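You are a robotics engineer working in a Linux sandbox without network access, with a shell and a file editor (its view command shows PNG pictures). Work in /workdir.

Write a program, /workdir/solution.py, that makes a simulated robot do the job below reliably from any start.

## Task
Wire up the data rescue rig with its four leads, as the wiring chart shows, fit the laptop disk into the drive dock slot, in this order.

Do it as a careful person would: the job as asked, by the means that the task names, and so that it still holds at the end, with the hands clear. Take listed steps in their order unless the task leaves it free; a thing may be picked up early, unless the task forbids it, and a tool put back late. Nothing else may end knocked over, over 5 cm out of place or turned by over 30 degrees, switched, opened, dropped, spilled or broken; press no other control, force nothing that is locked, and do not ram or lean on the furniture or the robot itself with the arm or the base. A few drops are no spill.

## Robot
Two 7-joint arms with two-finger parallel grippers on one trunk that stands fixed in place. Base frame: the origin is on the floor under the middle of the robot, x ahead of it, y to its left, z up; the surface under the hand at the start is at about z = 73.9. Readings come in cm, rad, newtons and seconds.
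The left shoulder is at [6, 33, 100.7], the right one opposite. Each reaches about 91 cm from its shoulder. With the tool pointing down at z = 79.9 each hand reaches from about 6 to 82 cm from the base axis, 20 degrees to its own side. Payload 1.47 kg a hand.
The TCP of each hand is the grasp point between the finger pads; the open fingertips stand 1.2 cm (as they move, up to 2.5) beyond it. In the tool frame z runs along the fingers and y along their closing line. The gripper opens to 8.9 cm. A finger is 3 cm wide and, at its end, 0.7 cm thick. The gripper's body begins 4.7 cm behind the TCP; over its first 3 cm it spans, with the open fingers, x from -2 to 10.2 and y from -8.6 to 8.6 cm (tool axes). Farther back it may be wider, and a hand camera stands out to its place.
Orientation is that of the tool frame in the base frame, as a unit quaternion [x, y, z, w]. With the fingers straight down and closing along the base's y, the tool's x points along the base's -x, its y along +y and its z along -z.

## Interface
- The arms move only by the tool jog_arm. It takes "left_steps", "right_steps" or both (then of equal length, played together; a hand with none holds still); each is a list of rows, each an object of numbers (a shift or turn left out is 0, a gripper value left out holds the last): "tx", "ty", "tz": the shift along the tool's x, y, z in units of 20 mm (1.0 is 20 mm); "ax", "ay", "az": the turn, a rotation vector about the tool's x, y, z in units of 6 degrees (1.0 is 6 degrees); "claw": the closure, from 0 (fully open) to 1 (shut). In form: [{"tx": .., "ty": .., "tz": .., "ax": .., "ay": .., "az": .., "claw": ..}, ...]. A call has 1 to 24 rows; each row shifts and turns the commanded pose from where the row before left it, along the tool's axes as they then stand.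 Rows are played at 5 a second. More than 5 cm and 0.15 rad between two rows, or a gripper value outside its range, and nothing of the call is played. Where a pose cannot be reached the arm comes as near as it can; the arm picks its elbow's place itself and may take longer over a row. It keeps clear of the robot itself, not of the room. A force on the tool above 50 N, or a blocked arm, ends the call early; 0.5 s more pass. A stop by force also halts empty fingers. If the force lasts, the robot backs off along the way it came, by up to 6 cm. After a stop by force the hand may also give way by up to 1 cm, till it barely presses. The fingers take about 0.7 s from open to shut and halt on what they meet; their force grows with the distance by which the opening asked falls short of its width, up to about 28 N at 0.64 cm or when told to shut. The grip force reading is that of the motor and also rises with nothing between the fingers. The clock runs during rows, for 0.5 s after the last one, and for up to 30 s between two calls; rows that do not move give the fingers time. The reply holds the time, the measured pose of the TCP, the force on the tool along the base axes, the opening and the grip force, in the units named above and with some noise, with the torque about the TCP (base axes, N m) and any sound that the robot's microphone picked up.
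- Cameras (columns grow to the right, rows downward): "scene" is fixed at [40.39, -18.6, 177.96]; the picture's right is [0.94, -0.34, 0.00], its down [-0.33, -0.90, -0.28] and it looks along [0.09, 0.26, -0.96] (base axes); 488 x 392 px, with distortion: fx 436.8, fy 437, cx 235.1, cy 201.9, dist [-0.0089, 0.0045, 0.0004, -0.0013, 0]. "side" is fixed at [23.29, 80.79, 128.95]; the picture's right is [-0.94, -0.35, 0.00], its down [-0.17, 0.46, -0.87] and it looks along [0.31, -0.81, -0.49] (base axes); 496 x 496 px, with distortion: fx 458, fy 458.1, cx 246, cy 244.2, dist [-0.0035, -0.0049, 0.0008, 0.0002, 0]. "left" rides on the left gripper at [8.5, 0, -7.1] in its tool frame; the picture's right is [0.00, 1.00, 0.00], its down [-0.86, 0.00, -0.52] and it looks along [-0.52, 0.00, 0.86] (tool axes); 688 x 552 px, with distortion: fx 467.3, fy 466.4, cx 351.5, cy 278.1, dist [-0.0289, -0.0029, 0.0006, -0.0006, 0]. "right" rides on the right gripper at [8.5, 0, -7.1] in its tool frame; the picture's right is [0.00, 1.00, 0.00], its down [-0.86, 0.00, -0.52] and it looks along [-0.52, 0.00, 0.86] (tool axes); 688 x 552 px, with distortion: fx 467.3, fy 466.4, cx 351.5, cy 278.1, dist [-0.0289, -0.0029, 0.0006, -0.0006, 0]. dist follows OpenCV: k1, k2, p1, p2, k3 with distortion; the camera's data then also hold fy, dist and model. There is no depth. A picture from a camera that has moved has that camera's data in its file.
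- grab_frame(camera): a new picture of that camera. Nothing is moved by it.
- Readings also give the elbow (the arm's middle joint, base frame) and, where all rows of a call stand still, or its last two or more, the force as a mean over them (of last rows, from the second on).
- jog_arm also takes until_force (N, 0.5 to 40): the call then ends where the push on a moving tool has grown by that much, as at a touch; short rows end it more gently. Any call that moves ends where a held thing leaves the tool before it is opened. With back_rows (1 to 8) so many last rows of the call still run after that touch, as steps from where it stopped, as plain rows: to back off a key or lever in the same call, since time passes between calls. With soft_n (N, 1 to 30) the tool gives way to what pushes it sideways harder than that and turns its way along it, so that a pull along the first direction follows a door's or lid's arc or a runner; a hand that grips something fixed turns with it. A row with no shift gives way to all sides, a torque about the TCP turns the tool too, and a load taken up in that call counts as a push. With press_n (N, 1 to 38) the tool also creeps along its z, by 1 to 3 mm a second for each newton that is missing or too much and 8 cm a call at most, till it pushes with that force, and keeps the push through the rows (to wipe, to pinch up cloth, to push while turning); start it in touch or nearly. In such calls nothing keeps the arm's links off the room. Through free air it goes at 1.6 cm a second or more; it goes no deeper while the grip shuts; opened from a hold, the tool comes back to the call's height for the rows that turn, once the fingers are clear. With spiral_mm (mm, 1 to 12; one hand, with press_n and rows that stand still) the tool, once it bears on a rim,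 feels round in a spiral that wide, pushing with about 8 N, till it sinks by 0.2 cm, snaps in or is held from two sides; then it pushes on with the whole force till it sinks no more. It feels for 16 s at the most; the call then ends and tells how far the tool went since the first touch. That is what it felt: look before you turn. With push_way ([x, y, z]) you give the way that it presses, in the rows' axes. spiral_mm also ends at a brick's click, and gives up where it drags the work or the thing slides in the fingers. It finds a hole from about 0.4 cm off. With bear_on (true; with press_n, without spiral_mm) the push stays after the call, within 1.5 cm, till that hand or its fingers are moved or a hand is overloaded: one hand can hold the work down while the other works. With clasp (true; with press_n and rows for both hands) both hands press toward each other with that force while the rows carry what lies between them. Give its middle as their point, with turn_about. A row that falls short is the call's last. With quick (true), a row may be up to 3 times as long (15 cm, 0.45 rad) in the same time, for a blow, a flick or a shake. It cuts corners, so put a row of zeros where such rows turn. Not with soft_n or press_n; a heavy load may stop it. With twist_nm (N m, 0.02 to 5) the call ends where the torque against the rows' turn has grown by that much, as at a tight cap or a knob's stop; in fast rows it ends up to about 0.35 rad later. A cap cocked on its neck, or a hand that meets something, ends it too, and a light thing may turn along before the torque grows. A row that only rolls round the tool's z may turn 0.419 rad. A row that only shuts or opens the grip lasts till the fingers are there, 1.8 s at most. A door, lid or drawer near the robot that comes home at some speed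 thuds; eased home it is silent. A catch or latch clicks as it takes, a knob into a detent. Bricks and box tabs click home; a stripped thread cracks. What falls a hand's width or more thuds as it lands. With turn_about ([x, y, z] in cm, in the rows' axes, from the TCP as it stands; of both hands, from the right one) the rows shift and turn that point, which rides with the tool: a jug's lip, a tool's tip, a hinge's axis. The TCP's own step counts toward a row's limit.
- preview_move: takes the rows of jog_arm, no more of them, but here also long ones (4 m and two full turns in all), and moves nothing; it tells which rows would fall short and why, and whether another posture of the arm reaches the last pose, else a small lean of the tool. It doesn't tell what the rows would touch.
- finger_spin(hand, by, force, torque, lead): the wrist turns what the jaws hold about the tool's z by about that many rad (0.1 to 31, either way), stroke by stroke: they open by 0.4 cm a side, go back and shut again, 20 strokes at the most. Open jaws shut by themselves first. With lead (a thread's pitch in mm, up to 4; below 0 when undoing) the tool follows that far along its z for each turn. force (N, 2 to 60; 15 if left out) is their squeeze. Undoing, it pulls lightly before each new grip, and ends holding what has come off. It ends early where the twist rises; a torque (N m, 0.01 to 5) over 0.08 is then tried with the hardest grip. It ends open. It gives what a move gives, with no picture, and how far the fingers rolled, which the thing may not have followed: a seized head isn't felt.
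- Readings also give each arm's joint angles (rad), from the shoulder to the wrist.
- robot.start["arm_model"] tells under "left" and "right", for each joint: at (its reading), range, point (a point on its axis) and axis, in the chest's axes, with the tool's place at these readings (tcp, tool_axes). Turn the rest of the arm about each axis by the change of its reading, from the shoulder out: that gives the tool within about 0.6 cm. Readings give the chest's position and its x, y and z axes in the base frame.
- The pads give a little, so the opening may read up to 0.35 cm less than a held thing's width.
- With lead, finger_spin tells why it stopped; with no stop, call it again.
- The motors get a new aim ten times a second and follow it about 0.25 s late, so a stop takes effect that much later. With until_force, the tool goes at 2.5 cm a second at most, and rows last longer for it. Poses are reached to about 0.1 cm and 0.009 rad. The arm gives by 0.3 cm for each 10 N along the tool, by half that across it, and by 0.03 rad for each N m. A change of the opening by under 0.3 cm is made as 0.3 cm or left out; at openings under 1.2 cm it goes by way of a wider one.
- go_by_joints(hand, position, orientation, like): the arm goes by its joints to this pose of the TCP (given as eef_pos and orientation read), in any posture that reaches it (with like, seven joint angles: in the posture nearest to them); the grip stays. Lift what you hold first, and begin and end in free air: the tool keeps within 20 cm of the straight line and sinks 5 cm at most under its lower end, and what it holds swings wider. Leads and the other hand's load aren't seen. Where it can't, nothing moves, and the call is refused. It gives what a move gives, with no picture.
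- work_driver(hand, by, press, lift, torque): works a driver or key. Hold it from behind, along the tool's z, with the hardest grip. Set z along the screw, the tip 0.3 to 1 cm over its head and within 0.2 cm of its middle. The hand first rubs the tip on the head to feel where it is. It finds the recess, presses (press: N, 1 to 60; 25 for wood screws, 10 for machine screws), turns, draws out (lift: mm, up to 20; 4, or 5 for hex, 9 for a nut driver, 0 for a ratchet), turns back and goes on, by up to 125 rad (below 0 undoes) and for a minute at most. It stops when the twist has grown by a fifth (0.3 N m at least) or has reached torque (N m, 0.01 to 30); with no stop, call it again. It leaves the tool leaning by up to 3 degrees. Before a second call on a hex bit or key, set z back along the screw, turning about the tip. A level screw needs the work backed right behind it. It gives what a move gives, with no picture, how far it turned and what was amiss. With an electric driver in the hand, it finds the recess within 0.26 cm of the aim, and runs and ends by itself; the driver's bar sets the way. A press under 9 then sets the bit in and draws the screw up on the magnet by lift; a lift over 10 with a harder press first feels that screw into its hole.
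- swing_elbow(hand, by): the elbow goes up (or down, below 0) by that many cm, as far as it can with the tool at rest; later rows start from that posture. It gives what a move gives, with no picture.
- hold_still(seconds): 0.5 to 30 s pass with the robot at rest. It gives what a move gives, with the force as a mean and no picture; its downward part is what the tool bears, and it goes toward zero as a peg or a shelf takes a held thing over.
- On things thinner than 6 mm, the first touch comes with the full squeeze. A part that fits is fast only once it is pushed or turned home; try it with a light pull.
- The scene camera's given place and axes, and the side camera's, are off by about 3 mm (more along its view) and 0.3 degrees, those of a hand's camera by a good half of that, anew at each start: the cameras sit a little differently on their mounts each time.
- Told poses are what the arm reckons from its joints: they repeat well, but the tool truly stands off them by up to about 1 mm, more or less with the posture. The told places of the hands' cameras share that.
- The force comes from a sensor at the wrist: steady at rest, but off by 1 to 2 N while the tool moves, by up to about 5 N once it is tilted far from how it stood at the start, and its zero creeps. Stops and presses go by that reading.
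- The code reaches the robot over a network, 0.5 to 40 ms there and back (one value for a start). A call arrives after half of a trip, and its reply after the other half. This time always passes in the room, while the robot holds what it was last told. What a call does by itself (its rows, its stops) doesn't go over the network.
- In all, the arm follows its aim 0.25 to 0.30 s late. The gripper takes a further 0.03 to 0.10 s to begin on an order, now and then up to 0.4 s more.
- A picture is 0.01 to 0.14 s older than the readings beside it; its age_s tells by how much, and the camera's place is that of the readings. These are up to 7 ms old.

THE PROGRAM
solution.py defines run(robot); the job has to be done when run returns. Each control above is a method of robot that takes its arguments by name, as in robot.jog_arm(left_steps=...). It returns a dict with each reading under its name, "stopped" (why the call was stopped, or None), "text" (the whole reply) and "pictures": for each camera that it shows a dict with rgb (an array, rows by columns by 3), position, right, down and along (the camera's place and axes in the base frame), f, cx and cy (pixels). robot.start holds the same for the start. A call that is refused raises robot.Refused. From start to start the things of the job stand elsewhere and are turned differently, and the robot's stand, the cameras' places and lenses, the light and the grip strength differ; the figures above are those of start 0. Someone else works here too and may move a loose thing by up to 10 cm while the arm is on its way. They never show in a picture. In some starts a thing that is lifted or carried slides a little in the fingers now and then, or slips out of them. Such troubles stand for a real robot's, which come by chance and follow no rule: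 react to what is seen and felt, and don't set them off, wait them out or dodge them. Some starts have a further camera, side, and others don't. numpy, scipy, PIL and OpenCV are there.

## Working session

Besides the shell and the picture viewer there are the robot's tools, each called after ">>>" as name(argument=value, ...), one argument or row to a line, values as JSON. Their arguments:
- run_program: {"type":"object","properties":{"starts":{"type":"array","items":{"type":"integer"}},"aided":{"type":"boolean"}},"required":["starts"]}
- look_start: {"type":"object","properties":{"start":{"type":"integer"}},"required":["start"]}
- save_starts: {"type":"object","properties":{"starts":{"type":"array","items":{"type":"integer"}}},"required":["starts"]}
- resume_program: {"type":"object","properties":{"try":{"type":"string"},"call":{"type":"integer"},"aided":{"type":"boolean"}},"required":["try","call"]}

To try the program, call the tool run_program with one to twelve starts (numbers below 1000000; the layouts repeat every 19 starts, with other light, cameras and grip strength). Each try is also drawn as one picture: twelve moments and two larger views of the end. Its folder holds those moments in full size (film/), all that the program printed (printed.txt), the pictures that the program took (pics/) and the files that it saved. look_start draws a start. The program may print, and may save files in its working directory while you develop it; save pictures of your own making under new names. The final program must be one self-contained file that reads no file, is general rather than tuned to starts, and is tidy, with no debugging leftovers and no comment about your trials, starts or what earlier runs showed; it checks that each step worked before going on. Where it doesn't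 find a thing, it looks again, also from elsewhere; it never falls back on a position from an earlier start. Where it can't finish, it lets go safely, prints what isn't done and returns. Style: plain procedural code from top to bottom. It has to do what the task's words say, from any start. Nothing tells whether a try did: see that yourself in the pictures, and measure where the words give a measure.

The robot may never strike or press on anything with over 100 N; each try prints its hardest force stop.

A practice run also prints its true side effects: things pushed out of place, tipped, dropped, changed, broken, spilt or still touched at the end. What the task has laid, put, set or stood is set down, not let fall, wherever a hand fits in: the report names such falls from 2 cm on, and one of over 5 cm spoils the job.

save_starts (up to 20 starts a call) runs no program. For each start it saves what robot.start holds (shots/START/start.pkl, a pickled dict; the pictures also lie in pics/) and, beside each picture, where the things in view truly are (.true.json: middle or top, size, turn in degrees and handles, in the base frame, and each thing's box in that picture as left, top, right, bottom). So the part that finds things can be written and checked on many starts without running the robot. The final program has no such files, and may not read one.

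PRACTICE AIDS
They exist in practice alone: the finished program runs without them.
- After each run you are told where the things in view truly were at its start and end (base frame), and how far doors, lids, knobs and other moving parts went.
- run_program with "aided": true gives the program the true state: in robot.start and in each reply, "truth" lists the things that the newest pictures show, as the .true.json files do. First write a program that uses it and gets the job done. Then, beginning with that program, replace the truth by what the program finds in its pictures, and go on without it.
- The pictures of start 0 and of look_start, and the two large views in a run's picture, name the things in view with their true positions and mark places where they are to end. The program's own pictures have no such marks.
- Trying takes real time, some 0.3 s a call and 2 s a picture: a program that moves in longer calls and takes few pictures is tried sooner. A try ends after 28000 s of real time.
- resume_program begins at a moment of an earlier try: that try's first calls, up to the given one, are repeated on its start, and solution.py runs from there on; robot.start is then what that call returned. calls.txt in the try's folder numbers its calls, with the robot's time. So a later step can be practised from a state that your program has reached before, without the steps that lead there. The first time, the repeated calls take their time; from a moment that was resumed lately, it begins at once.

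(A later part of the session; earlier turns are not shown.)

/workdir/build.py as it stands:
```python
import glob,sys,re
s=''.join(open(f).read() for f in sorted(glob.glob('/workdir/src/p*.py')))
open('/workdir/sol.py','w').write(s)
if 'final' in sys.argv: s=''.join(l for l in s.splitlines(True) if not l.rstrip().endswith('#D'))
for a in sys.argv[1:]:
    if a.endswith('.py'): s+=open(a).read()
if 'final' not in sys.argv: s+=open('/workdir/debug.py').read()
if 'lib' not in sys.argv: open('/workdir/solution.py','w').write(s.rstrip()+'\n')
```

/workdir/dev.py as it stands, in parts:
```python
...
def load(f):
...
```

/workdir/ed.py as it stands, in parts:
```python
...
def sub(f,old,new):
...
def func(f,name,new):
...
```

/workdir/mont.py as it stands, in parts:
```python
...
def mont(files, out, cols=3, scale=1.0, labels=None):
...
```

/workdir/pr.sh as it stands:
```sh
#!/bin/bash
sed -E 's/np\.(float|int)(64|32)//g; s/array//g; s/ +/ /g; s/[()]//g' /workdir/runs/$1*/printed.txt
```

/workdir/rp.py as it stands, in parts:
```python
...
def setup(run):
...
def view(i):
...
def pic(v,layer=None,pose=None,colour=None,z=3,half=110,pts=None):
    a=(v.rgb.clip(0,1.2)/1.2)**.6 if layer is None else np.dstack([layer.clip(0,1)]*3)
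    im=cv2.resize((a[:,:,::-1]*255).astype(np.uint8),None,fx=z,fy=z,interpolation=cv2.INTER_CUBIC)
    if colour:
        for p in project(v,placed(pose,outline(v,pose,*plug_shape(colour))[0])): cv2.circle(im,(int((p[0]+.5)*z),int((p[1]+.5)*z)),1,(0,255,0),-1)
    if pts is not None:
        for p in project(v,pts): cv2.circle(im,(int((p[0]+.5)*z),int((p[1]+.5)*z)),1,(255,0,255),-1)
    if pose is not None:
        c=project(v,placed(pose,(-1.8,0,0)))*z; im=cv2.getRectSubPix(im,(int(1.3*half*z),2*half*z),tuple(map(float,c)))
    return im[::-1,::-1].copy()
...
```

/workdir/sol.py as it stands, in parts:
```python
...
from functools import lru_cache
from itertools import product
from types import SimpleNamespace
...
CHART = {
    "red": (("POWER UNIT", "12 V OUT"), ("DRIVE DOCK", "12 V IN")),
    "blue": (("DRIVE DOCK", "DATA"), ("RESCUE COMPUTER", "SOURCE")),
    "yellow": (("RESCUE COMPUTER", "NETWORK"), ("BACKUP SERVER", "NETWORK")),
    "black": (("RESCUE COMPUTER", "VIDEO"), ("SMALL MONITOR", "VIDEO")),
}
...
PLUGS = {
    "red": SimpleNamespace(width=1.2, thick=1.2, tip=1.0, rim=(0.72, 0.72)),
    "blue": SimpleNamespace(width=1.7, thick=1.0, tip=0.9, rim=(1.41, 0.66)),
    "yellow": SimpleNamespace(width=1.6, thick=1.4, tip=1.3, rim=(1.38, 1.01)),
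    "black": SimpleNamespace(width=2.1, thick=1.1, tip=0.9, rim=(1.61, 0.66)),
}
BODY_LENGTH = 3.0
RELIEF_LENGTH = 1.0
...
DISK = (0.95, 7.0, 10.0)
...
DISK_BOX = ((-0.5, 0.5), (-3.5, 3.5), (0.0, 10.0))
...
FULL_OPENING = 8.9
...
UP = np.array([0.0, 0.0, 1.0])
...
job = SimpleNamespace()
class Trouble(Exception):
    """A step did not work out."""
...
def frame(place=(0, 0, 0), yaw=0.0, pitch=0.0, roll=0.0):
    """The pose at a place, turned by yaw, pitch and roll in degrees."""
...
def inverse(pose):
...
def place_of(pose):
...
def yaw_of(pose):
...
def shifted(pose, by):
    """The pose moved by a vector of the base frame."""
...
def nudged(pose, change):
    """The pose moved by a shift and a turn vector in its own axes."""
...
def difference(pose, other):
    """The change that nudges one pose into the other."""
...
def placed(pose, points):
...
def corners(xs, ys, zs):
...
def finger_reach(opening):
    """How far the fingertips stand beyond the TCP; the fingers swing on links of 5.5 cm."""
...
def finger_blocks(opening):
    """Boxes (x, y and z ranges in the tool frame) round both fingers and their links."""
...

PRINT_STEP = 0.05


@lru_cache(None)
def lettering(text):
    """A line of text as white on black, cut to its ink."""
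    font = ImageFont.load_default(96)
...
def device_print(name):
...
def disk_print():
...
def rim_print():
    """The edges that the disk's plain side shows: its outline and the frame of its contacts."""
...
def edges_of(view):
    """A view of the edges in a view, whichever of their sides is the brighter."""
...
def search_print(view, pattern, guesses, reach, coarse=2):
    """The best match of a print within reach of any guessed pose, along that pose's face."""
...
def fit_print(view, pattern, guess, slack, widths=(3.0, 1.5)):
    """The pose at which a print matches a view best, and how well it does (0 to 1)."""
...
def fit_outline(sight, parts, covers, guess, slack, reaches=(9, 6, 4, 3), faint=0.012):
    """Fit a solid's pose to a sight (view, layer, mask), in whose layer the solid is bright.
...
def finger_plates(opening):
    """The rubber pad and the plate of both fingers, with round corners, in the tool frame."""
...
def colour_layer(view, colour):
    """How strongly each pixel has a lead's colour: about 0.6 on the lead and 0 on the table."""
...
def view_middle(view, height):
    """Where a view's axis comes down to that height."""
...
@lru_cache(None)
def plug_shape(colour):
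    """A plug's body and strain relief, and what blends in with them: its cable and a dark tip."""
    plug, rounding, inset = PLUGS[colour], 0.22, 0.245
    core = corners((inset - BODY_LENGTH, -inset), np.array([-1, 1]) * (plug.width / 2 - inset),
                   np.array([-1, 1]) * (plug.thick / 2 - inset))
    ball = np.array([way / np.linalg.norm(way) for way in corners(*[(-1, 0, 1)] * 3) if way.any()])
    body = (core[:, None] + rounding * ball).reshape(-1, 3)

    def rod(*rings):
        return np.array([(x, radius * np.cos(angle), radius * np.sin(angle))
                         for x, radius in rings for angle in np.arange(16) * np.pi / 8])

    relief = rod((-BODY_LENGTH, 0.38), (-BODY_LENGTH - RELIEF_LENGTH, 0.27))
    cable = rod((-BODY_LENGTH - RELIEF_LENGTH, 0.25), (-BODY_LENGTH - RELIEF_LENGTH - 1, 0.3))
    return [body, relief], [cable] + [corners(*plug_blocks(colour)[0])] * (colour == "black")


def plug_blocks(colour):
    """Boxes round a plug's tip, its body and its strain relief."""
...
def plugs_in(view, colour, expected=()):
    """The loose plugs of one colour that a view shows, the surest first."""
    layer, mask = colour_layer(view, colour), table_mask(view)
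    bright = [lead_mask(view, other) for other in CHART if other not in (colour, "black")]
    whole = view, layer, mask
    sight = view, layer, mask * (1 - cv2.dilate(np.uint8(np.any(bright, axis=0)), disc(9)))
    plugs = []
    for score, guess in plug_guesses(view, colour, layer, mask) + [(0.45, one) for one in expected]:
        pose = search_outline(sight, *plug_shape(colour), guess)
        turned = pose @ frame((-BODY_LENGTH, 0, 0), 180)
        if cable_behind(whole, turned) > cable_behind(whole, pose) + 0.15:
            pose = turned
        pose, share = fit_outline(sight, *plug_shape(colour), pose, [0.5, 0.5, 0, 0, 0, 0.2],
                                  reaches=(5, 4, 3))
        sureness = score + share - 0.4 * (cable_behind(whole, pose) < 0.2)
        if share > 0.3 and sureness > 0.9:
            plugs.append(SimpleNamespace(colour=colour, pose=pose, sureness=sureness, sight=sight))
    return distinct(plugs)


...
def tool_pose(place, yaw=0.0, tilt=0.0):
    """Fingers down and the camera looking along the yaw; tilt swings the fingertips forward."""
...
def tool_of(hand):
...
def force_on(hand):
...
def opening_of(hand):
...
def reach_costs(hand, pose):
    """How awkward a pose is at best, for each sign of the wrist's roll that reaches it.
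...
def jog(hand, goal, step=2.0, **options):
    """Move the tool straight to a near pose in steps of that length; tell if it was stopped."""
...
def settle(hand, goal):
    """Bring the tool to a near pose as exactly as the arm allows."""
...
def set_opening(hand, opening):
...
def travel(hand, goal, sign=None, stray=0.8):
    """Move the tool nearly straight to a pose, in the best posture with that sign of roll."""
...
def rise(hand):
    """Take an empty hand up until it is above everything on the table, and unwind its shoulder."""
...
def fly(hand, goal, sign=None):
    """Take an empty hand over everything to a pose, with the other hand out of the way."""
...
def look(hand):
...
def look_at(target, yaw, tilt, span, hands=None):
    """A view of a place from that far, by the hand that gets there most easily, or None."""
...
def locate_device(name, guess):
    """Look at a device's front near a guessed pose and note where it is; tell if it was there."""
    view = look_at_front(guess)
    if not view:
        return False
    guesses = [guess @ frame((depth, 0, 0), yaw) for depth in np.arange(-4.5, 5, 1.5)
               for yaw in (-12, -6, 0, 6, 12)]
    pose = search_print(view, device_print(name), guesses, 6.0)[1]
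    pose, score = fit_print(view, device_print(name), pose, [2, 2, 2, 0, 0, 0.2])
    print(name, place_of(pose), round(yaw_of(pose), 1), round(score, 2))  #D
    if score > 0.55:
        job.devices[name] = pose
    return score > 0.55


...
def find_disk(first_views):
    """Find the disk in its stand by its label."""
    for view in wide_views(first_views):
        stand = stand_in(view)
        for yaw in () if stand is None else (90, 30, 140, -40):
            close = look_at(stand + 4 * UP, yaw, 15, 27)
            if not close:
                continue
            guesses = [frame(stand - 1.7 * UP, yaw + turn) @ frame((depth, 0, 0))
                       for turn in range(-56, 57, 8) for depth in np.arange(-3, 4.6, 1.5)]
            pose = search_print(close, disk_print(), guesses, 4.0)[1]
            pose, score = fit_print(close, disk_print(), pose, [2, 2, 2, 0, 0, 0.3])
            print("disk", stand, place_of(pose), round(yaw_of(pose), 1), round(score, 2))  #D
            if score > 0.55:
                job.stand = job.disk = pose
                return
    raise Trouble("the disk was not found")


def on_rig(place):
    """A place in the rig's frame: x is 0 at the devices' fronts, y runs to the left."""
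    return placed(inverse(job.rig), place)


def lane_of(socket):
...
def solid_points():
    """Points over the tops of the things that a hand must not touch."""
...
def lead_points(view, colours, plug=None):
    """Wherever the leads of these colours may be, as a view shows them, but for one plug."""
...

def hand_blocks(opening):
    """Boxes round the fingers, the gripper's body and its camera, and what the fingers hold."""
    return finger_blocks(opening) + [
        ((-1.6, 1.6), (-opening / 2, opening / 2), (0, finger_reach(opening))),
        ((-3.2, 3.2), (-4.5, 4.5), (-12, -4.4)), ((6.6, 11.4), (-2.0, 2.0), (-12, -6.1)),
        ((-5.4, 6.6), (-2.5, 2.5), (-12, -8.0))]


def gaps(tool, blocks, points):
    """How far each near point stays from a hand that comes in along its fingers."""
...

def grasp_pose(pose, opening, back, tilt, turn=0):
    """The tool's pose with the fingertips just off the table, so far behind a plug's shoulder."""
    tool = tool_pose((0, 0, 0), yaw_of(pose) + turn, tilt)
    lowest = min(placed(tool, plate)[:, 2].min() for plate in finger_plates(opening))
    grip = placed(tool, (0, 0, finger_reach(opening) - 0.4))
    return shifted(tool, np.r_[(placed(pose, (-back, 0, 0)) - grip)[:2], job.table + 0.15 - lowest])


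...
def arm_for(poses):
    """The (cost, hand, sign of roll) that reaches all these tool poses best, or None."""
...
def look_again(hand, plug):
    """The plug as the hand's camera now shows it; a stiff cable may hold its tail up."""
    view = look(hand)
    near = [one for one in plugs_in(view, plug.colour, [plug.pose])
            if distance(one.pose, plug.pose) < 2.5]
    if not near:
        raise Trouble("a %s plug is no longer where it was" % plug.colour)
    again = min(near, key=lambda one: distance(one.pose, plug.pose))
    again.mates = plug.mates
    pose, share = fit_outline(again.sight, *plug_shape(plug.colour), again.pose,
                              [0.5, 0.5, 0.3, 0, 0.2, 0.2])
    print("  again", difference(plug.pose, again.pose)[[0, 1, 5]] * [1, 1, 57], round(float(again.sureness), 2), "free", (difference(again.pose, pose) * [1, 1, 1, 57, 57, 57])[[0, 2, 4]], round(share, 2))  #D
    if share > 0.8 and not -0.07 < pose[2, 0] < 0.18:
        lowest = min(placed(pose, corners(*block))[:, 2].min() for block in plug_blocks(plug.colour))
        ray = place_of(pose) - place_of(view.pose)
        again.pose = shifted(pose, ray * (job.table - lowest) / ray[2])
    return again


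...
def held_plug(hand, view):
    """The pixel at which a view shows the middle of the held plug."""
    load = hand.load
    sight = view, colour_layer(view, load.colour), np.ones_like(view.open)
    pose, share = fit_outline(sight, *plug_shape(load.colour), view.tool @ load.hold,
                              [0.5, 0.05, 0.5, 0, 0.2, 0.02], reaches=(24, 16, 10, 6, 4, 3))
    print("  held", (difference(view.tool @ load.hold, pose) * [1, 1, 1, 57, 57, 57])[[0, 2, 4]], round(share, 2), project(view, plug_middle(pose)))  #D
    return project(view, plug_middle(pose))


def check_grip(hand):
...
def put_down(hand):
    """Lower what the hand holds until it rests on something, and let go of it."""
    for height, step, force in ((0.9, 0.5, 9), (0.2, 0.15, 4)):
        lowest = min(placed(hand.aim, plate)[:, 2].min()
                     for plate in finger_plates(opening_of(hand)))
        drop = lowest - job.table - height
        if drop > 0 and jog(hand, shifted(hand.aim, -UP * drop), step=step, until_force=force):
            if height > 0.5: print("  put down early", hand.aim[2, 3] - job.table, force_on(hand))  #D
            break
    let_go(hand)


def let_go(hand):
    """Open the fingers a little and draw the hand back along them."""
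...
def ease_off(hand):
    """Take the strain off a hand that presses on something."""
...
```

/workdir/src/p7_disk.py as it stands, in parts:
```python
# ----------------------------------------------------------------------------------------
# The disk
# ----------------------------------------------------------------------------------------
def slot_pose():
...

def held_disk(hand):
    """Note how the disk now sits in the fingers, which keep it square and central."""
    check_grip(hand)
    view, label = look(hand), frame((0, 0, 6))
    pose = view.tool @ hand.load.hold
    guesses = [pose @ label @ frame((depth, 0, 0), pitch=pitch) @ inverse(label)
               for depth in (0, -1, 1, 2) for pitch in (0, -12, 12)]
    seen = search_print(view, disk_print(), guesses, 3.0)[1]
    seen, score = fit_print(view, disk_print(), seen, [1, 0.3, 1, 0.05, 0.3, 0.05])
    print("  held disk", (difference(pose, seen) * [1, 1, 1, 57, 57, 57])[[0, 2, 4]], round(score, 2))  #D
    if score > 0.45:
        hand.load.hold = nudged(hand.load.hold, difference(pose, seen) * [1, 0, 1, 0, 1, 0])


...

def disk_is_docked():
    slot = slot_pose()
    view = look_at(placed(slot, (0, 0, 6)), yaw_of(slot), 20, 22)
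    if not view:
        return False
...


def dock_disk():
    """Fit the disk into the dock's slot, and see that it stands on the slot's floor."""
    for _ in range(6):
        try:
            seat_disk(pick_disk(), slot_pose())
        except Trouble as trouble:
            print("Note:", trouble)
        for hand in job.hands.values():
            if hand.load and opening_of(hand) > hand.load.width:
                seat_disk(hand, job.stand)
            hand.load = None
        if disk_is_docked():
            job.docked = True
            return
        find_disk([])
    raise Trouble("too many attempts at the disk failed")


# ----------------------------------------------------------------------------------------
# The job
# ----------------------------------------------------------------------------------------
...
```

View /workdir/v/a.png

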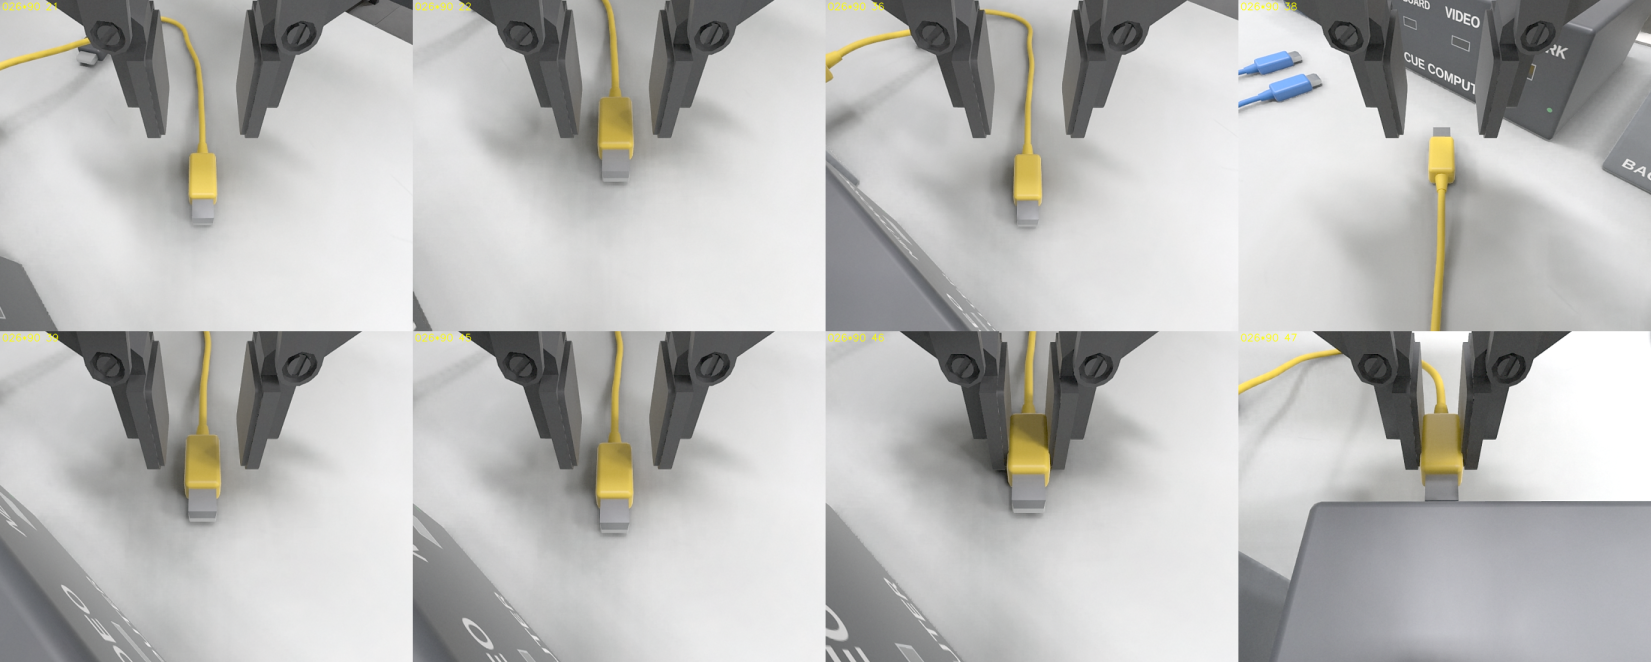

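```bash
cd /workdir && grep -n "plug_shape" src/*.py rp.py && python - <<'E'
from ed import *
func('p2','plug_shape','''
def plug_shape(colour, view, pose):
    """A plug's body and strain relief, and what hides or blurs their outline: cable and tip."""
    plug, rounding, inset = PLUGS[colour], 0.22, 0.245
    core = corners((inset - BODY_LENGTH, -inset), np.array([-1, 1]) * (plug.width / 2 - inset),
                   np.array([-1, 1]) * (plug.thick / 2 - inset))
    ball = np.array([way / np.linalg.norm(way) for way in corners(*[(-1, 0, 1)] * 3) if way.any()])
    body = (core[:, None] + rounding * ball).reshape(-1, 3)

    def rod(*rings):
        return np.array([(x, radius * np.cos(angle), radius * np.sin(angle))
                         for x, radius in rings for angle in np.arange(16) * np.pi / 8])

    relief = rod((-BODY_LENGTH, 0.38), (-BODY_LENGTH - RELIEF_LENGTH, 0.27))
    cable = rod((-BODY_LENGTH - RELIEF_LENGTH, 0.25), (-BODY_LENGTH - RELIEF_LENGTH - 1, 0.3))
    tip_in_the_way = colour == "black" or difference(pose, view.pose)[0] > 0
    return [body, relief], [cable] + [corners(*plug_blocks(colour)[0])] * int(tip_in_the_way)
''')
sub('p2','''@lru_cache(None)
def plug_shape''','def plug_shape')
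sub('p2','*plug_shape(colour), guess)','*plug_shape(colour, view, guess), guess)')
sub('p2','''fit_outline(sight, *plug_shape(colour), pose, [0.5, 0.5, 0, 0, 0, 0.2],
                                  reaches=(5, 4, 3))''','''fit_outline(sight, *plug_shape(colour, view, pose), pose,
                                  [0.5, 0.5, 0, 0, 0, 0.2], reaches=(5, 4, 3))''')
sub('p6','*plug_shape(plug.colour), again.pose,','*plug_shape(plug.colour, view, again.pose), again.pose,')
sub('p6','''    load = hand.load
    sight = view, colour_layer(view, load.colour), np.ones_like(view.open)
    pose, share = fit_outline(sight, *plug_shape(load.colour), view.tool @ load.hold,
                              [0.5, 0.05, 0.5, 0, 0.2, 0.02], reaches=(24, 16, 10, 6, 4, 3))
    print("  held", (difference(view.tool @ load.hold, pose)''','''    colour, guess = hand.load.colour, view.tool @ hand.load.hold
    sight = view, colour_layer(view, colour), np.ones_like(view.open)
    pose, _ = fit_outline(sight, *plug_shape(colour, view, guess), guess,
                          [0.5, 0.05, 0.5, 0, 0.2, 0.02], reaches=(24, 16, 10, 6, 4, 3))
    print("  held", (difference(guess, pose)''')
sub('p6','[[0, 2, 4]], round(share, 2), project','[[0, 2, 4]], round(_, 2), project')
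E
sed -i 's/plug_shape(colour)/plug_shape(colour,v,pose)/' rp.py; python build.py lib; cat > t18.py <<'E'
from rp import *
setup('026*90')
for i in (19,21,22,25,26,27,31,32,34,36,37,38,39,44,45,49,50,51):
    v=view(i); p=plugs_in(v,'yellow')[0]
    pose,share=fit_outline(p.sight,*plug_shape('yellow',v,p.pose),p.pose,[0.5, 0.5, 0.3, 0, 0.2, 0.2])
    print(i,on_rig(place_of(p.pose)),round(yaw_of(p.pose),1),round(float(p.sureness),2),(difference(p.pose,pose)*[1,1,1,57,57,57])[[0,2,4]],round(share,2))
for i in (33,46,47):
    v=view(i); held_plug(v.hand,v)
E
python t18.py; ./pr.sh 026_start90 | cut -c1-170 | tail -32
```

```text
src/p2_find.py:65:def plug_shape(colour):
src/p2_find.py:151:        pose = search_outline(sight, *plug_shape(colour), guess)
src/p2_find.py:155:        pose, share = fit_outline(sight, *plug_shape(colour), pose, [0.5, 0.5, 0, 0, 0, 0.2],
src/p6_leads.py:14:    pose, share = fit_outline(again.sight, *plug_shape(plug.colour), again.pose,
src/p6_leads.py:115:    pose, share = fit_outline(sight, *plug_shape(load.colour), view.tool @ load.hold,
rp.py:21:        for p in project(v,placed(pose,outline(v,pose,*plug_shape(colour))[0])): cv2.circle(im,(int((p[0]+.5)*z),int((p[1]+.5)*z)),1,(0,255,0),-1)
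19 [ -9.33 -27.24   0.7 ] 45.3 1.75 [ 0.02 -0.03 -0.55] 0.98
21 [ -9.46 -27.32   0.7 ] 45.7 1.76 [ 0.01  0.05 -0.73] 1.0
22 [ -9.44 -27.34   0.7 ] 45.8 1.72 [-0.04 -0.1   1.49] 0.98
25 [ -9.39 -27.35   0.7 ] 45.7 1.76 [0.07 0.09 0.21] 1.0
26 [ -9.4  -27.32   0.7 ] 45.9 1.75 [ 0.   -0.    0.33] 0.99
27 [ -9.45 -27.38   0.7 ] 45.7 1.71 [-0.03 -0.13  2.58] 0.97
31 [ -9.47 -27.34   0.7 ] 45.9 1.74 [-0.04 -0.02 -0.47] 0.99
32 [ -9.44 -27.4    0.7 ] 45.9 1.76 [ 0.01 -0.07  1.98] 0.99
34 [ -5.67 -26.24   0.7 ] 39.3 1.85 [ 0.03 -0.04 -0.42] 1.0
36 [ -5.75 -26.32   0.7 ] 39.5 1.89 [-0.05 -0.07 -0.04] 0.99
37 [ -5.76 -26.28   0.7 ] 39.5 1.87 [-0.05 -0.1   0.9 ] 0.99
38 [ -5.56 -26.13   0.7 ] 39.4 1.89 [-0.01  0.05 -1.77] 0.98
39 [ -5.77 -26.36   0.7 ] 39.5 1.86 [-0.05 -0.1   0.95] 0.99
44 [ -5.57 -26.12   0.7 ] 39.3 1.9 [-0.    0.04 -1.69] 0.98
45 [ -5.71 -26.31   0.7 ] 39.5 1.87 [-0.09 -0.08 -0.59] 0.99
49 [ -7.1  -24.56   0.7 ] 42.9 1.81 [-0.02 -0.03  0.11] 0.99
50 [ -7.11 -24.59   0.7 ] 43.2 1.8 [0.   0.   0.04] 0.99
51 [ -7.09 -24.59   0.7 ] 42.8 1.78 [-0.02 -0.14  3.09] 0.99
  held [-0.08 -0.03  1.17] 0.95 [349.26 356.2 ]
  held [-0.36 -0.14  1.71] 0.96 [349.18 353.4 ]
  held [-0.31 -0.03  0.65] 0.98 [349.02 353.92]
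#81#82#83 found yellow [[ -6.99, -24.51], 43, 1.6]
771 MOVE red 'POWER UNIT', '12 V OUT'
#84 again [-0. 0.12 0.37] 1.75 free [-0.02 0.02 0.77] 1.0
 grasp left -1 2.0, 0, 0, 1.5, 0, 1.8 True 0.7
#85 again [ 0.14 -0.05 0.1 ] 1.75 free [ 0.01 0.03 -2.81] 1.0
 gripped above 0.19 excess 0.00 28.0
#86 held [ 0.07 0.21 -7.26] 0.94 [348.99 391.26]
#87 held [ 0.29 -0.02 -2.9 ] 0.97 [348.91 393.62]
 socket [0.03 0.07] 0.96
1.03:1 0.87:6 0.69:10 0.59:13 0.22:12 snap [-12.1 1.3 1.7]
#88#89#90 found yellow [[ -6.95, -24.52], 44, 1.61]
846 MOVE yellow 'RESCUE COMPUTER', 'NETWORK'
#91 again [-0.09 0.06 -0.25] 1.27 free [0.08 0.05 1.78] 0.67
#92 again [ 0.14 -0.08 -0.77] 1.39 free [ 0.13 -0.17 -6.85] 0.57
#93 again [-0.15 0.13 0.72] 1.42 free [-0.15 0.12 3.03] 0.78
 grasp right 1 2.5, 10, 0, 1.5, 4, 3.8 True 9.7
#94 again [ 0.24 -0.04 -0.1 ] 1.38 free [-0.02 0.03 -0.44] 0.78
 gripped above 0.21 excess 0.00 28.3
#95 held [ 0.38 -0.03 -1.15] 0.78 [349.64 396.77]
#96 held [ 0.06 0.21 -0.73] 0.68 [349.04 397.41]
 socket [0.05 0.13] 0.98
1.27:1 1.10:4 0.86:5 0.73:10 0.52:12 0.50:19 0.17:16 snap [-16.3 -0.1 0.2]
 give way [-3.6 3.1 -5.4] [ 62.44 -17.35 83.86]
#97 0.36 0.17#98 0.08#99 0.27 0.24 0.22#100 0.14#101 0.31#102 disk again [ 0.12 0.01 -0.05 0. 0. 0.12] 0.8
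#103 held disk [ 0.19 -0.07 -0.48] 0.76
#104 held disk [-0.02 -0.01 0.33] 0.79
#105 held disk [ 0.04 0.01 -0.47] 0.76
#106 held disk [-0.04 0. 0.28] 0.77
 disk down [-0.07 -0.01 0.2 ]
#107 docked [ 0. -0.01 0.18] 0.77

 END 8 1005 
```

```bash
cd /workdir && cp -r src src_026 && python - <<'E'
from ed import *
func('p5','hand_blocks','''
def gripper_blocks(opening):
    """Boxes round the fingers, the gripper's body and its camera."""
    return finger_blocks(opening) + [((-3.2, 3.2), (-4.5, 4.5), (-12, -4.4)),
                                     ((-5.4, 6.6), (-2.5, 2.5), (-12, -8.0)),
                                     ((6.6, 11.4), (-2.0, 2.0), (-12, -6.1))]


def hand_blocks(opening):
    """Boxes round the gripper and round what its fingers hold."""
    between = (-1.6, 1.6), (-opening / 2, opening / 2), (0, finger_reach(opening))
    return gripper_blocks(opening) + [between]


def fingertip_height(tool, opening):
    """How far the lowest point of the fingers is above the table."""
    return min(placed(tool, plate)[:, 2].min() for plate in finger_plates(opening)) - job.table
''')
func('p5','grasp_pose','''
def grasp_pose(pose, opening, back, tilt, turn=0):
    """The tool's pose with the fingertips just off the table, so far behind a plug's shoulder."""
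    tool = tool_pose(placed(pose, (-back, 0, 0)), yaw_of(pose) + turn, tilt)
    tool = tool @ frame((0, 0, 0.4 - finger_reach(opening)))
    return shifted(tool, UP * (0.15 - fingertip_height(tool, opening)))
''')
sub('p6','''        lowest = min(placed(hand.aim, plate)[:, 2].min()
                     for plate in finger_plates(opening_of(hand)))
        drop = lowest - job.table - height
''','''        drop = fingertip_height(hand.aim, opening_of(hand)) - height
''')
sub('p1','''# ----------------------------------------------------------------------------------------
# Finding things by their outline''','''def fit_disk(view, guesses, reach, slack):
    """The disk's pose near one of the guesses, and how well its label or its plain side matches."""
    pattern, flip, coarse, widths = disk_print(), frame(), 2 + (reach > 5), (3.0, 1.5)
    if difference(guesses[0], view.pose)[0] > 0:
        pattern, flip, coarse, widths = rim_print(), frame(yaw=180), 5, (7.0, 4.0, 2.0)
        view = edges_of(view)
    pose = search_print(view, pattern, [guess @ flip for guess in guesses], reach, coarse)[1]
    pose, score = fit_print(view, pattern, pose, slack, widths)
    return pose @ flip, score


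# ----------------------------------------------------------------------------------------
# Finding things by their outline''')
sub('p4','''            pose = search_print(close, disk_print(), guesses, 4.0)[1]
            pose, score = fit_print(close, disk_print(), pose, [2, 2, 2, 0, 0, 0.3])
''','''            pose, score = fit_disk(close, guesses, 4.0, UPRIGHT)
''')
sub('p1','''PRINT_STEP = 0.05
''','''PRINT_STEP = 0.05

# How far a fit may shift and turn a thing that stands upright, and one that may lie anyhow.
UPRIGHT = (2, 2, 2, 0, 0, 0.3)
ANYHOW = (2, 2, 2, 0.3, 0.3, 0.3)
''')
sub('p4','device_print(name), pose, [2, 2, 2, 0, 0, 0.2])','device_print(name), pose, UPRIGHT)')
sub('p4','''def on_rig(place):''','''def disk_in(view, place):
    """The likeliest pose of the disk, standing, leaning or lying near a place, and its score."""
    half = frame((0, 0, DISK[2] / 2))
    standing = [frame(place, yaw_of(view.tool) + 180 + turn) @ frame((depth, 0, 0))
                for turn in range(-56, 57, 8) for depth in np.arange(-9, 10, 1.5)]
    lying = [frame(place + UP * height, turn, pitch) @ inverse(half) for turn in range(0, 360, 8)
             for height, pitch in ((0.5, 90), (2, 70), (2, 110), (4, 45), (8, 90))]
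    face_down = fit_disk(view, [pose @ frame(yaw=180) for pose in lying], 15, ANYHOW)
    end_for_end = face_down[0] @ half @ frame(roll=180) @ inverse(half)
    return max(fit_disk(view, standing, 15, UPRIGHT), fit_disk(view, lying, 15, ANYHOW), face_down,
               fit_disk(view, [end_for_end], 0.5, ANYHOW), key=lambda fit: fit[1])


def find_disk_again(last):
    """Find the disk round the place where it last was, or else wherever its stand is."""
    place = np.r_[last[:2], job.table]
    for yaw, tilt in ((90, 0), (0, -15), (-90, 0), (150, 0), (-30, 15)):
        view = look_at(place + 3 * UP, yaw, tilt, 32)
        pose, score = disk_in(view, place) if view else (None, 0)
        if view: print("disk anew", on_rig(placed(pose, (0, 0, 5))), pose[2, :3], round(score, 2))  #D
        if score > 0.6:
            job.disk, job.views = pose, [view]
            return
    find_disk([])


def on_rig(place):''')
s=open('src/p7_disk.py').read()
a=s.index('def held_disk'); b=s.index('def disk_is_docked')
s=s[:a]+'''def standing_spots():
    """Poses in which the disk can stand on the bare table, between the leads' loops."""
    lane = np.mean([lane_of(socket) for socket in (CHART["blue"][1], CHART["black"][0])])
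    view = look_at(placed(job.rig, (-16, lane, 0)), yaw_of(job.rig), -10, 34)
    if view:
        things = np.vstack([solid_points(), lead_points(view, CHART)])
        places = placed(job.rig, corners((-21, -19, -17), lane + np.arange(-5, 6), [0]))
        place = max(places, key=lambda one: np.linalg.norm((things - one)[:, :2], axis=1).min())
        yield from (frame(place, yaw_of(job.rig) + yaw) for yaw in (90, -90, 120, -120))


def disk_grasps():
    """Tool poses with a finger at each edge of the disk and room for the hand, steepest first."""
    things = np.vstack([solid_points()] + [lead_points(view, CHART) for view in job.views])
    tools = [job.disk @ tool_pose((0, 0, DISK[2] - depth), turn, tilt)
             for depth, tilt in ((1.6, 20), (1.6, 40), (1.6, 55), (2.7, 54), (0.9, 53))
             for turn in (0, 180)]
    tools = [shifted(tool, UP * max(0.1 - fingertip_height(tool, DISK[1]), 0)) for tool in tools]
    return [tool for tool in sorted(tools, key=lambda tool: tool[2, 2])
            if tool[2, 2] < -0.6 and gaps(tool, gripper_blocks(DISK[1] + 1), things).min() > 0.4]


def plan_disk():
    """The (hand, sign, grip, goal) that take the disk to the slot.

    Where the hand cannot get there as it must hold the disk, it stands it up for a new grip.
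    """
    grips, solids = [inverse(job.disk) @ tool for tool in disk_grasps()], solid_points()
    slot = slot_pose()
    for goal in chain([slot], standing_spots()):
        for grip in grips:
            camera_in_front = grip[0, 0] < 0
            room = gaps(goal @ grip, gripper_blocks(FULL_OPENING), solids).min()
            ends = [job.disk @ grip, goal @ grip]
            arm = ((camera_in_front or goal is not slot) and room > 0.4
                   and arm_for(ends + [shifted(end, 6 * UP) for end in ends]))
            if arm:
                print("  disk plan", arm[1].name, arm[2], place_of(grip), grip[:3, 2], on_rig(place_of(goal)), round(yaw_of(goal)))  #D
                return arm[1], arm[2], grip, goal
    raise Trouble("no hand can get at the disk")


def held_disk(hand):
    """Note how the disk now sits in the fingers, which keep it square and central."""
    check_grip(hand)
    view, label = look(hand), frame((0, 0, 6))
    pose = view.tool @ hand.load.hold
    guesses = [pose @ label @ frame((depth, 0, 0), pitch=pitch) @ inverse(label)
               for depth in (0, -1, 1, 2) for pitch in (0, -12, 12)]
    seen, score = fit_disk(view, guesses, 3.0, [1, 0.3, 1, 0.05, 0.3, 0.05])
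    print("  held disk", (difference(pose, seen) * [1, 1, 1, 57, 57, 57]), round(score, 2))  #D
    if score > 0.45:
        hand.load.hold = nudged(hand.load.hold, difference(pose, seen) * [1, 0, 1, 0, 1, 0])


def pick_disk(hand, sign, grip):
    """Take the disk by its edges, with the tool at that pose in the disk's frame."""
    rise(hand)
    set_opening(hand, FULL_OPENING)
    fly(hand, job.disk @ grip @ frame((0, 0, -7)), sign)
    pose, score = fit_disk(look(hand), [job.disk], 2.0, UPRIGHT if job.disk[2, 2] > 0.999 else ANYHOW)
    print("  disk again", difference(job.disk, pose) * [1, 1, 1, 57, 57, 57], round(score, 2))  #D
    if score < 0.55:
        raise Trouble("the disk is no longer where it was")
    job.disk = pose
    tool = shifted(pose @ grip, UP * max(0.1 - fingertip_height(pose @ grip, DISK[1]), 0))
    jog(hand, tool @ frame((0, 0, -4.5)), step=1.0)
    if jog(hand, tool, step=0.5, until_force=5):
        raise Trouble("the hand met something above the disk")
    set_opening(hand, 0)
    print("  disk width", opening_of(hand), force_on(hand), round(fingertip_height(tool, DISK[1]), 2))  #D
    hand.load = SimpleNamespace(hold=inverse(tool) @ pose, width=DISK[1] - 0.3)
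    held_disk(hand)


def seat_disk(hand, seat):
    """Carry the held disk over a seat, lower it until it rests there and let go of it."""
    load = hand.load
    over = shifted(seat, UP * (job.table + 9.7 - seat[2, 3]))
    lift = UP * ((over @ inverse(load.hold))[2, 3] - hand.aim[2, 3])
    if lift[2] > 0 and jog(hand, shifted(hand.aim, lift), step=0.5, until_force=8):
        check_grip(hand)
        raise Trouble("the disk is caught")
    held_disk(hand)
    travel(hand, over @ inverse(load.hold), stray=0.5)
    for ahead, aside in ((0, 0), (0, 0), (0.25, 0), (-0.25, 0), (0, 0.25), (0, -0.25)):
        held_disk(hand)
        home = seat @ frame((ahead, aside, 0)) @ inverse(load.hold)
        settle(hand, shifted(home, 4.0 * UP))
        jog(hand, shifted(home, -0.6 * UP), step=0.25, until_force=5)
        check_grip(hand)
        jog(hand, shifted(hand.aim, -0.5 * UP), step=0.25)
        print("  pressed", force_on(hand))  #D
        ease_off(hand)
        held_disk(hand)
        print("  disk down", placed(inverse(seat), place_of(tool_of(hand) @ load.hold)))  #D
        if (tool_of(hand) @ load.hold)[2, 3] < seat[2, 3] + 0.5:
            set_opening(hand, FULL_OPENING)
            let_go(hand)
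            job.disk = seat
            return
        jog(hand, shifted(hand.aim, UP * (seat[2, 3] + 4.5 - (hand.aim @ load.hold)[2, 3])), step=1.0)
    raise Trouble("the disk did not go down all the way")


'''+s[b:]
open('src/p7_disk.py','w').write(s)
func('p7','dock_disk','''
def dock_disk():
    """Fit the disk into the dock's slot, and see that it stands on the slot's floor."""
    for _ in range(8):
        hand, sign, grip, goal = plan_disk()
        try:
            pick_disk(hand, sign, grip)
            seat_disk(hand, goal)
        except Trouble as trouble:
            print("Note:", trouble)
        if hand.load and opening_of(hand) > hand.load.width:
            seat_disk(hand, job.disk)
        last = place_of(hand.aim) if hand.load else placed(job.disk, (0, 0, DISK[2] / 2))
        hand.load, job.views = None, []
        if disk_is_docked():
            job.docked = True
            return
        find_disk_again(last)
    raise Trouble("too many attempts at the disk failed")
''')
sub('p0','import product','import chain, product')
E
python build.py lib; cat > t17.py <<'E'
from t16 import *
import time
ims=[]
for run in sys.argv[1:]:
    v=last(run+'*'); place=view_middle(v,job.table); t=time.time()
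    p,s=disk_in(v,place)
    print(run,round(time.time()-t,1),round(float(s),2),on_rig(placed(p,(0,0,5))),p[2,:3])
    job.disk=p; job.views=[v]; print([( (inverse(p)@g)[[0,2],3],(inverse(p)@g)[[0,2],2]) for g in disk_grasps()])
E
python t17.py 022 023 024 025
```

```text
022 3.8 0.2 [-6.33 18.1  -7.72] [0. 0. 1.]
[]
023 3.9 0.74 [-11.16  11.52   0.57] [ 0.98 -0.21 -0.04]
[(array([2.62, 7.2 ]), array([-0.81, -0.59]))]
024 3.7 0.52 [ 2.79 13.99  7.13] [ 0.98 -0.21  0.03]
[]
025 3.7 0.8 [-6.02  6.38  1.01] [-0.95  0.17  0.26]
[]
```

```bash
cd /workdir && cat > t19.py <<'E'
from t16 import *
ims=[]
for run in ('023','025'):
    v=last(run+'*'); place=view_middle(v,job.table)
    p,s=disk_in(v,place)
    if run=='025':
        e=edges_of(v)
        q,s2=fit_print(e,rim_print(),p,ANYHOW,(7,4,2)); print(on_rig(placed(q,(0,0,5))),q[2,:3],s2)
    else: q=p
    pts=placed(q,[(-.47*np.sign(-p[2,0]),y,z) for y in np.linspace(-3.5,3.5,15) for z in (0,10)]+[(-.47*np.sign(-p[2,0]),y,z) for z in np.linspace(0,10,21) for y in (-3.5,3.5)])
    ims.append(pic(v,pose=frame(placed(p,(0,0,5))+(1.8,0,0)),z=2,half=170,pts=pts))
mont(ims,'v/a.png',2,1)
E
python t19.py
```

```text
[-6.18  6.28  2.94] [-0.83  0.43  0.36] 0.23510152
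```

View /workdir/v/a.png

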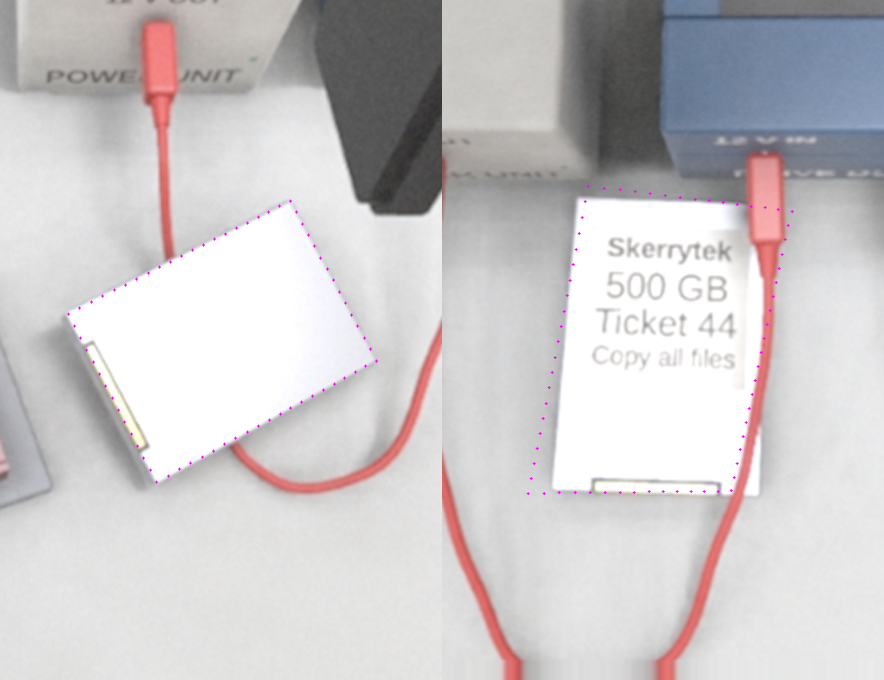

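```bash
cd /workdir && python - <<'E'
from ed import *
sub('p4','''def disk_in(view, place):''','''def lying_disk(view, guesses, reach):
    """The pose and score of a fallen disk: flat on the table, unless a tilt matches clearly better."""
    half = frame((0, 0, DISK[2] / 2))
    pose, score = fit_disk(view, guesses, reach, ANYHOW)
    eye, ray = place_of(view.pose), place_of(pose @ half) - place_of(view.pose)
    flat = frame(eye + ray * (job.table + DISK[0] / 2 - eye[2]) / ray[2],
                 np.degrees(np.arctan2(pose[1, 2], pose[0, 2])), 90)
    flat, flat_score = fit_disk(view, [flat @ inverse(half) @ frame(yaw=180 * (pose[2, 0] > 0))],
                                0.5, (0, 2, 2, 0.3, 0, 0))
    print("   lying", round(score, 3), round(flat_score, 3), pose[2, :3], (pose @ half)[2, 3] - job.table)  #D
    if flat_score > score - 0.03:
        return flat, flat_score
    sunk = max(job.table - placed(pose, corners(*DISK_BOX))[:, 2].min(), 0)
    return shifted(pose, ray * sunk / ray[2]), score


def disk_in(view, place):''')
sub('p4','''    face_down = fit_disk(view, [pose @ frame(yaw=180) for pose in lying], 15, ANYHOW)
''','''    face_down = lying_disk(view, [pose @ frame(yaw=180) for pose in lying], 15)
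''')
sub('p4','''fit_disk(view, lying, 15, ANYHOW), face_down,
               fit_disk(view, [end_for_end], 0.5, ANYHOW), key''','''lying_disk(view, lying, 15), face_down,
               lying_disk(view, [end_for_end], 0.5), key''')
sub('p7','''    pose, score = fit_disk(look(hand), [job.disk], 2.0, UPRIGHT if job.disk[2, 2] > 0.999 else ANYHOW)
''','''    view, stands = look(hand), job.disk[2, 2] > 0.999
    pose, score = fit_disk(view, [job.disk], 2.0, UPRIGHT) if stands else lying_disk(view, [job.disk], 2.0)
''')
E
python build.py lib; python t17.py 023 025
cat > x_drop.tpl <<'E'

def wire_up(): pass
_seat=seat_disk
def seat_disk(hand, slot):
    if job.shifts["dropped"]: return _seat(hand, slot)
    job.shifts["dropped"]=1
    load = hand.load
    h, dx, dy, pitch, yaw = ARGS
    jog(hand, shifted(hand.aim, UP * h), step=1.0)
    jog(hand, job.disk @ frame((dx, dy, h), yaw, pitch) @ inverse(load.hold), step=1.0)
    set_opening(hand, FULL_OPENING); job.robot.hold_still(seconds=1); jog(hand, shifted(hand.aim, UP * 5), step=1.0); set_opening(hand, 0)
    check_grip(hand)
E
cat > drop.sh <<'E'
#!/bin/bash
sed "s/ARGS/$3/" x_drop.tpl > x_drop.py; python resume.py $1 $2 pass x_drop.py
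E
./drop.sh 020_start84 65 "6,1.2,0,8,0"
```

```text
   lying 0.735 0.535 [ 0.98 -0.21 -0.04] 0.5741275498294129
   lying -0.01 -0.108 [-0.58  0.81  0.11] 3.1892762529863887
   lying 0.618 0.462 [0.98 0.21 0.02] 0.768674633341206
023 4.3 0.74 [-11.43  11.75   1.41] [ 0.98 -0.21 -0.04]
[]
   lying 0.54 0.282 [ 0.97 -0.19  0.17] 5.695557916425955
   lying 0.796 0.731 [-0.95  0.17  0.26] 1.0074565445507915
   lying 0.553 0.155 [ 0.97  0.15 -0.19] 4.977453983044555
025 4.7 0.8 [-6.07  6.25  2.36] [-0.95  0.17  0.26]
[]
```

>>> resume_program(
  try="020_start84",
  call=457,
)

```text
start 84: the program ran to its end; ended at 626 s after 27 calls; force stops 0; side effects: none; picture: runs/027_start84/film.png
truly, at the start (base frame, cm): red power lead middle [45.8, 17.2, 74.3]; red power plug middle [56.6, 19.0, 74.6], turned -94.0 degrees; red power plug middle [56.3, 14.1, 74.6], turned -94.0 degrees; blue data lead middle [41.2, 4.3, 74.3]; blue data plug middle [49.3, 11.7, 74.5], turned -61.0 degrees; blue data plug middle [51.8, 7.3, 74.5], turned -61.0 degrees; yellow network lead middle [43.4, -18.5, 74.3]; yellow network plug middle [54.4, -17.4, 74.7], turned -98.0 degrees; yellow network plug middle [53.8, -22.4, 74.7], turned -98.0 degrees; black video lead middle [38.2, -30.5, 74.3]; black video plug middle [51.7, -26.1, 74.6], turned -93.0 degrees; black video plug middle [51.3, -36.1, 74.6], turned -93.0 degrees; laptop disk middle [49.1, 36.7, 79.7], turned 18.0 degrees; drive dock slot top [67.3, 14.1, 78.4], turned -91.0 degrees; drive stand middle [49.1, 36.7, 75.4], turned 18.0 degrees
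truly, at the end (base frame, cm): red power lead middle [50.8, 22.7, 76.5]; red power plug middle [61.0, 28.2, 78.5], turned -91.0 degrees; red power plug middle [60.9, 17.0, 78.5], turned -90.0 degrees; blue data lead middle [50.5, 6.5, 76.6]; blue data plug middle [60.8, 11.4, 78.5], turned -90.0 degrees; blue data plug middle [60.7, 1.5, 78.5], turned -91.0 degrees; yellow network lead middle [50.4, -19.8, 76.4]; yellow network plug middle [60.7, -14.1, 78.5], turned -90.0 degrees; yellow network plug middle [60.6, -25.8, 78.5], turned -91.0 degrees; black video lead middle [50.1, -24.7, 76.5]; black video plug middle [60.5, -8.9, 78.5], turned -90.0 degrees; black video plug middle [60.2, -40.8, 78.5], turned -91.0 degrees; laptop disk middle [46.7, 43.9, 74.8], turned 18.0 degrees; drive dock slot top [67.3, 14.1, 78.4], turned -91.0 degrees; drive stand middle [49.1, 36.7, 75.4], turned 18.0 degrees; return label middle [48.4, 58.9, 81.6], turned -91.0 degrees
```

```bash
cd /workdir && ./pr.sh $(ls runs | tail -1) | cut -c1-170
```

```text
 disk plan left -1 [0. 0. 8.4] [ 0.34 0. -0.94] [5.4 0.02 4.4 ] 0
#0 disk again [ 0.06 -0.19 -0.07 0. 0. -0.02] 0.8
 disk width 6.98 [0.2 0.2 0.3] 7.19
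#1 held disk [ 0.06 0.32 -0.12 2.53 -0.11 3.57] 0.71
Note: something slipped from the left hand
#2 docked [ 0. 0.42 -0.06] 0.22
#3 lying 0.5 0.373 [ 1. 0.04 -0.04] 0.6113920753934963
 lying 0.807 0.737 [-1. -0.02 -0.07] 1.2976738407225383
 lying 0.474 0.484 [ 1. 0.04 -0.02] -0.5387779535642494
disk anew [-15.73 29.1 1.3 ] [-1. -0.02 -0.07] 0.81
#4Stopped: no hand can get at the disk
Not done: the disk is not in the dock

 END 8 626 
```

```bash
cd /workdir && cat > t20.py <<'E'
from t16 import *
run,i=sys.argv[1],int(sys.argv[2])
last(run+'*'); job.balks=Counter(); d=rp.LOG[i+1]['job']['disk']; v=view(i); job.disk=d; job.views=[v]
L=lead_points(v,CHART); S=solid_points()
for depth,tilt in ((1.6,40),(1.6, 55), (2.7, 54), (0.9, 53)):
  for turn in (0,180):
    t=d@tool_pose((0,0,10-depth),turn,tilt); t=shifted(t, UP * max(0.1 - fingertip_height(t, 7), 0))
    if t[2,2]>-.5: continue
    e=slot_pose()@inverse(d)@t
    print(depth,tilt,turn,round(t[2,2],2),'solid',gaps(t,gripper_blocks(8),S).min().round(2),'lead',gaps(t,gripper_blocks(8),L).min().round(2),'slot',gaps(e,gripper_blocks(8.9),S).min().round(2),[(h.name,reach_costs(h,t),reach_costs(h,e)) for h in job.hands.values()])
mont([pic(v,z=1,pts=np.vstack([L[::2],placed(d,corners(*DISK_BOX))]))],'v/a.png',1,1)
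E
python t20.py 027 3 | sed -E 's/(\.[0-9]{2})[0-9]+/\1/g'
```

```text
1.6 40 0 -0.59 solid 0.47 lead 0.0 slot 3.29 [('right', {}, {-1.0: 1.23}), ('left', {-1.0: 0.0}, {-1.0: 0.0})]
1.6 55 0 -0.78 solid 0.51 lead 0.24 slot 3.22 [('right', {}, {-1.0: 1.23}), ('left', {-1.0: 0.0}, {-1.0: 0.0, 1.0: 0.36})]
2.7 54 0 -0.77 solid 1.13 lead 0.3 slot 2.13 [('right', {}, {-1.0: 1.23}), ('left', {-1.0: 0.0}, {1.0: 0.36, -1.0: 0.0})]
0.9 53 0 -0.76 solid 0.47 lead 0.29 slot 3.92 [('right', {}, {-1.0: 1.23}), ('left', {-1.0: 0.0}, {-1.0: 0.0, 1.0: 0.36})]
```

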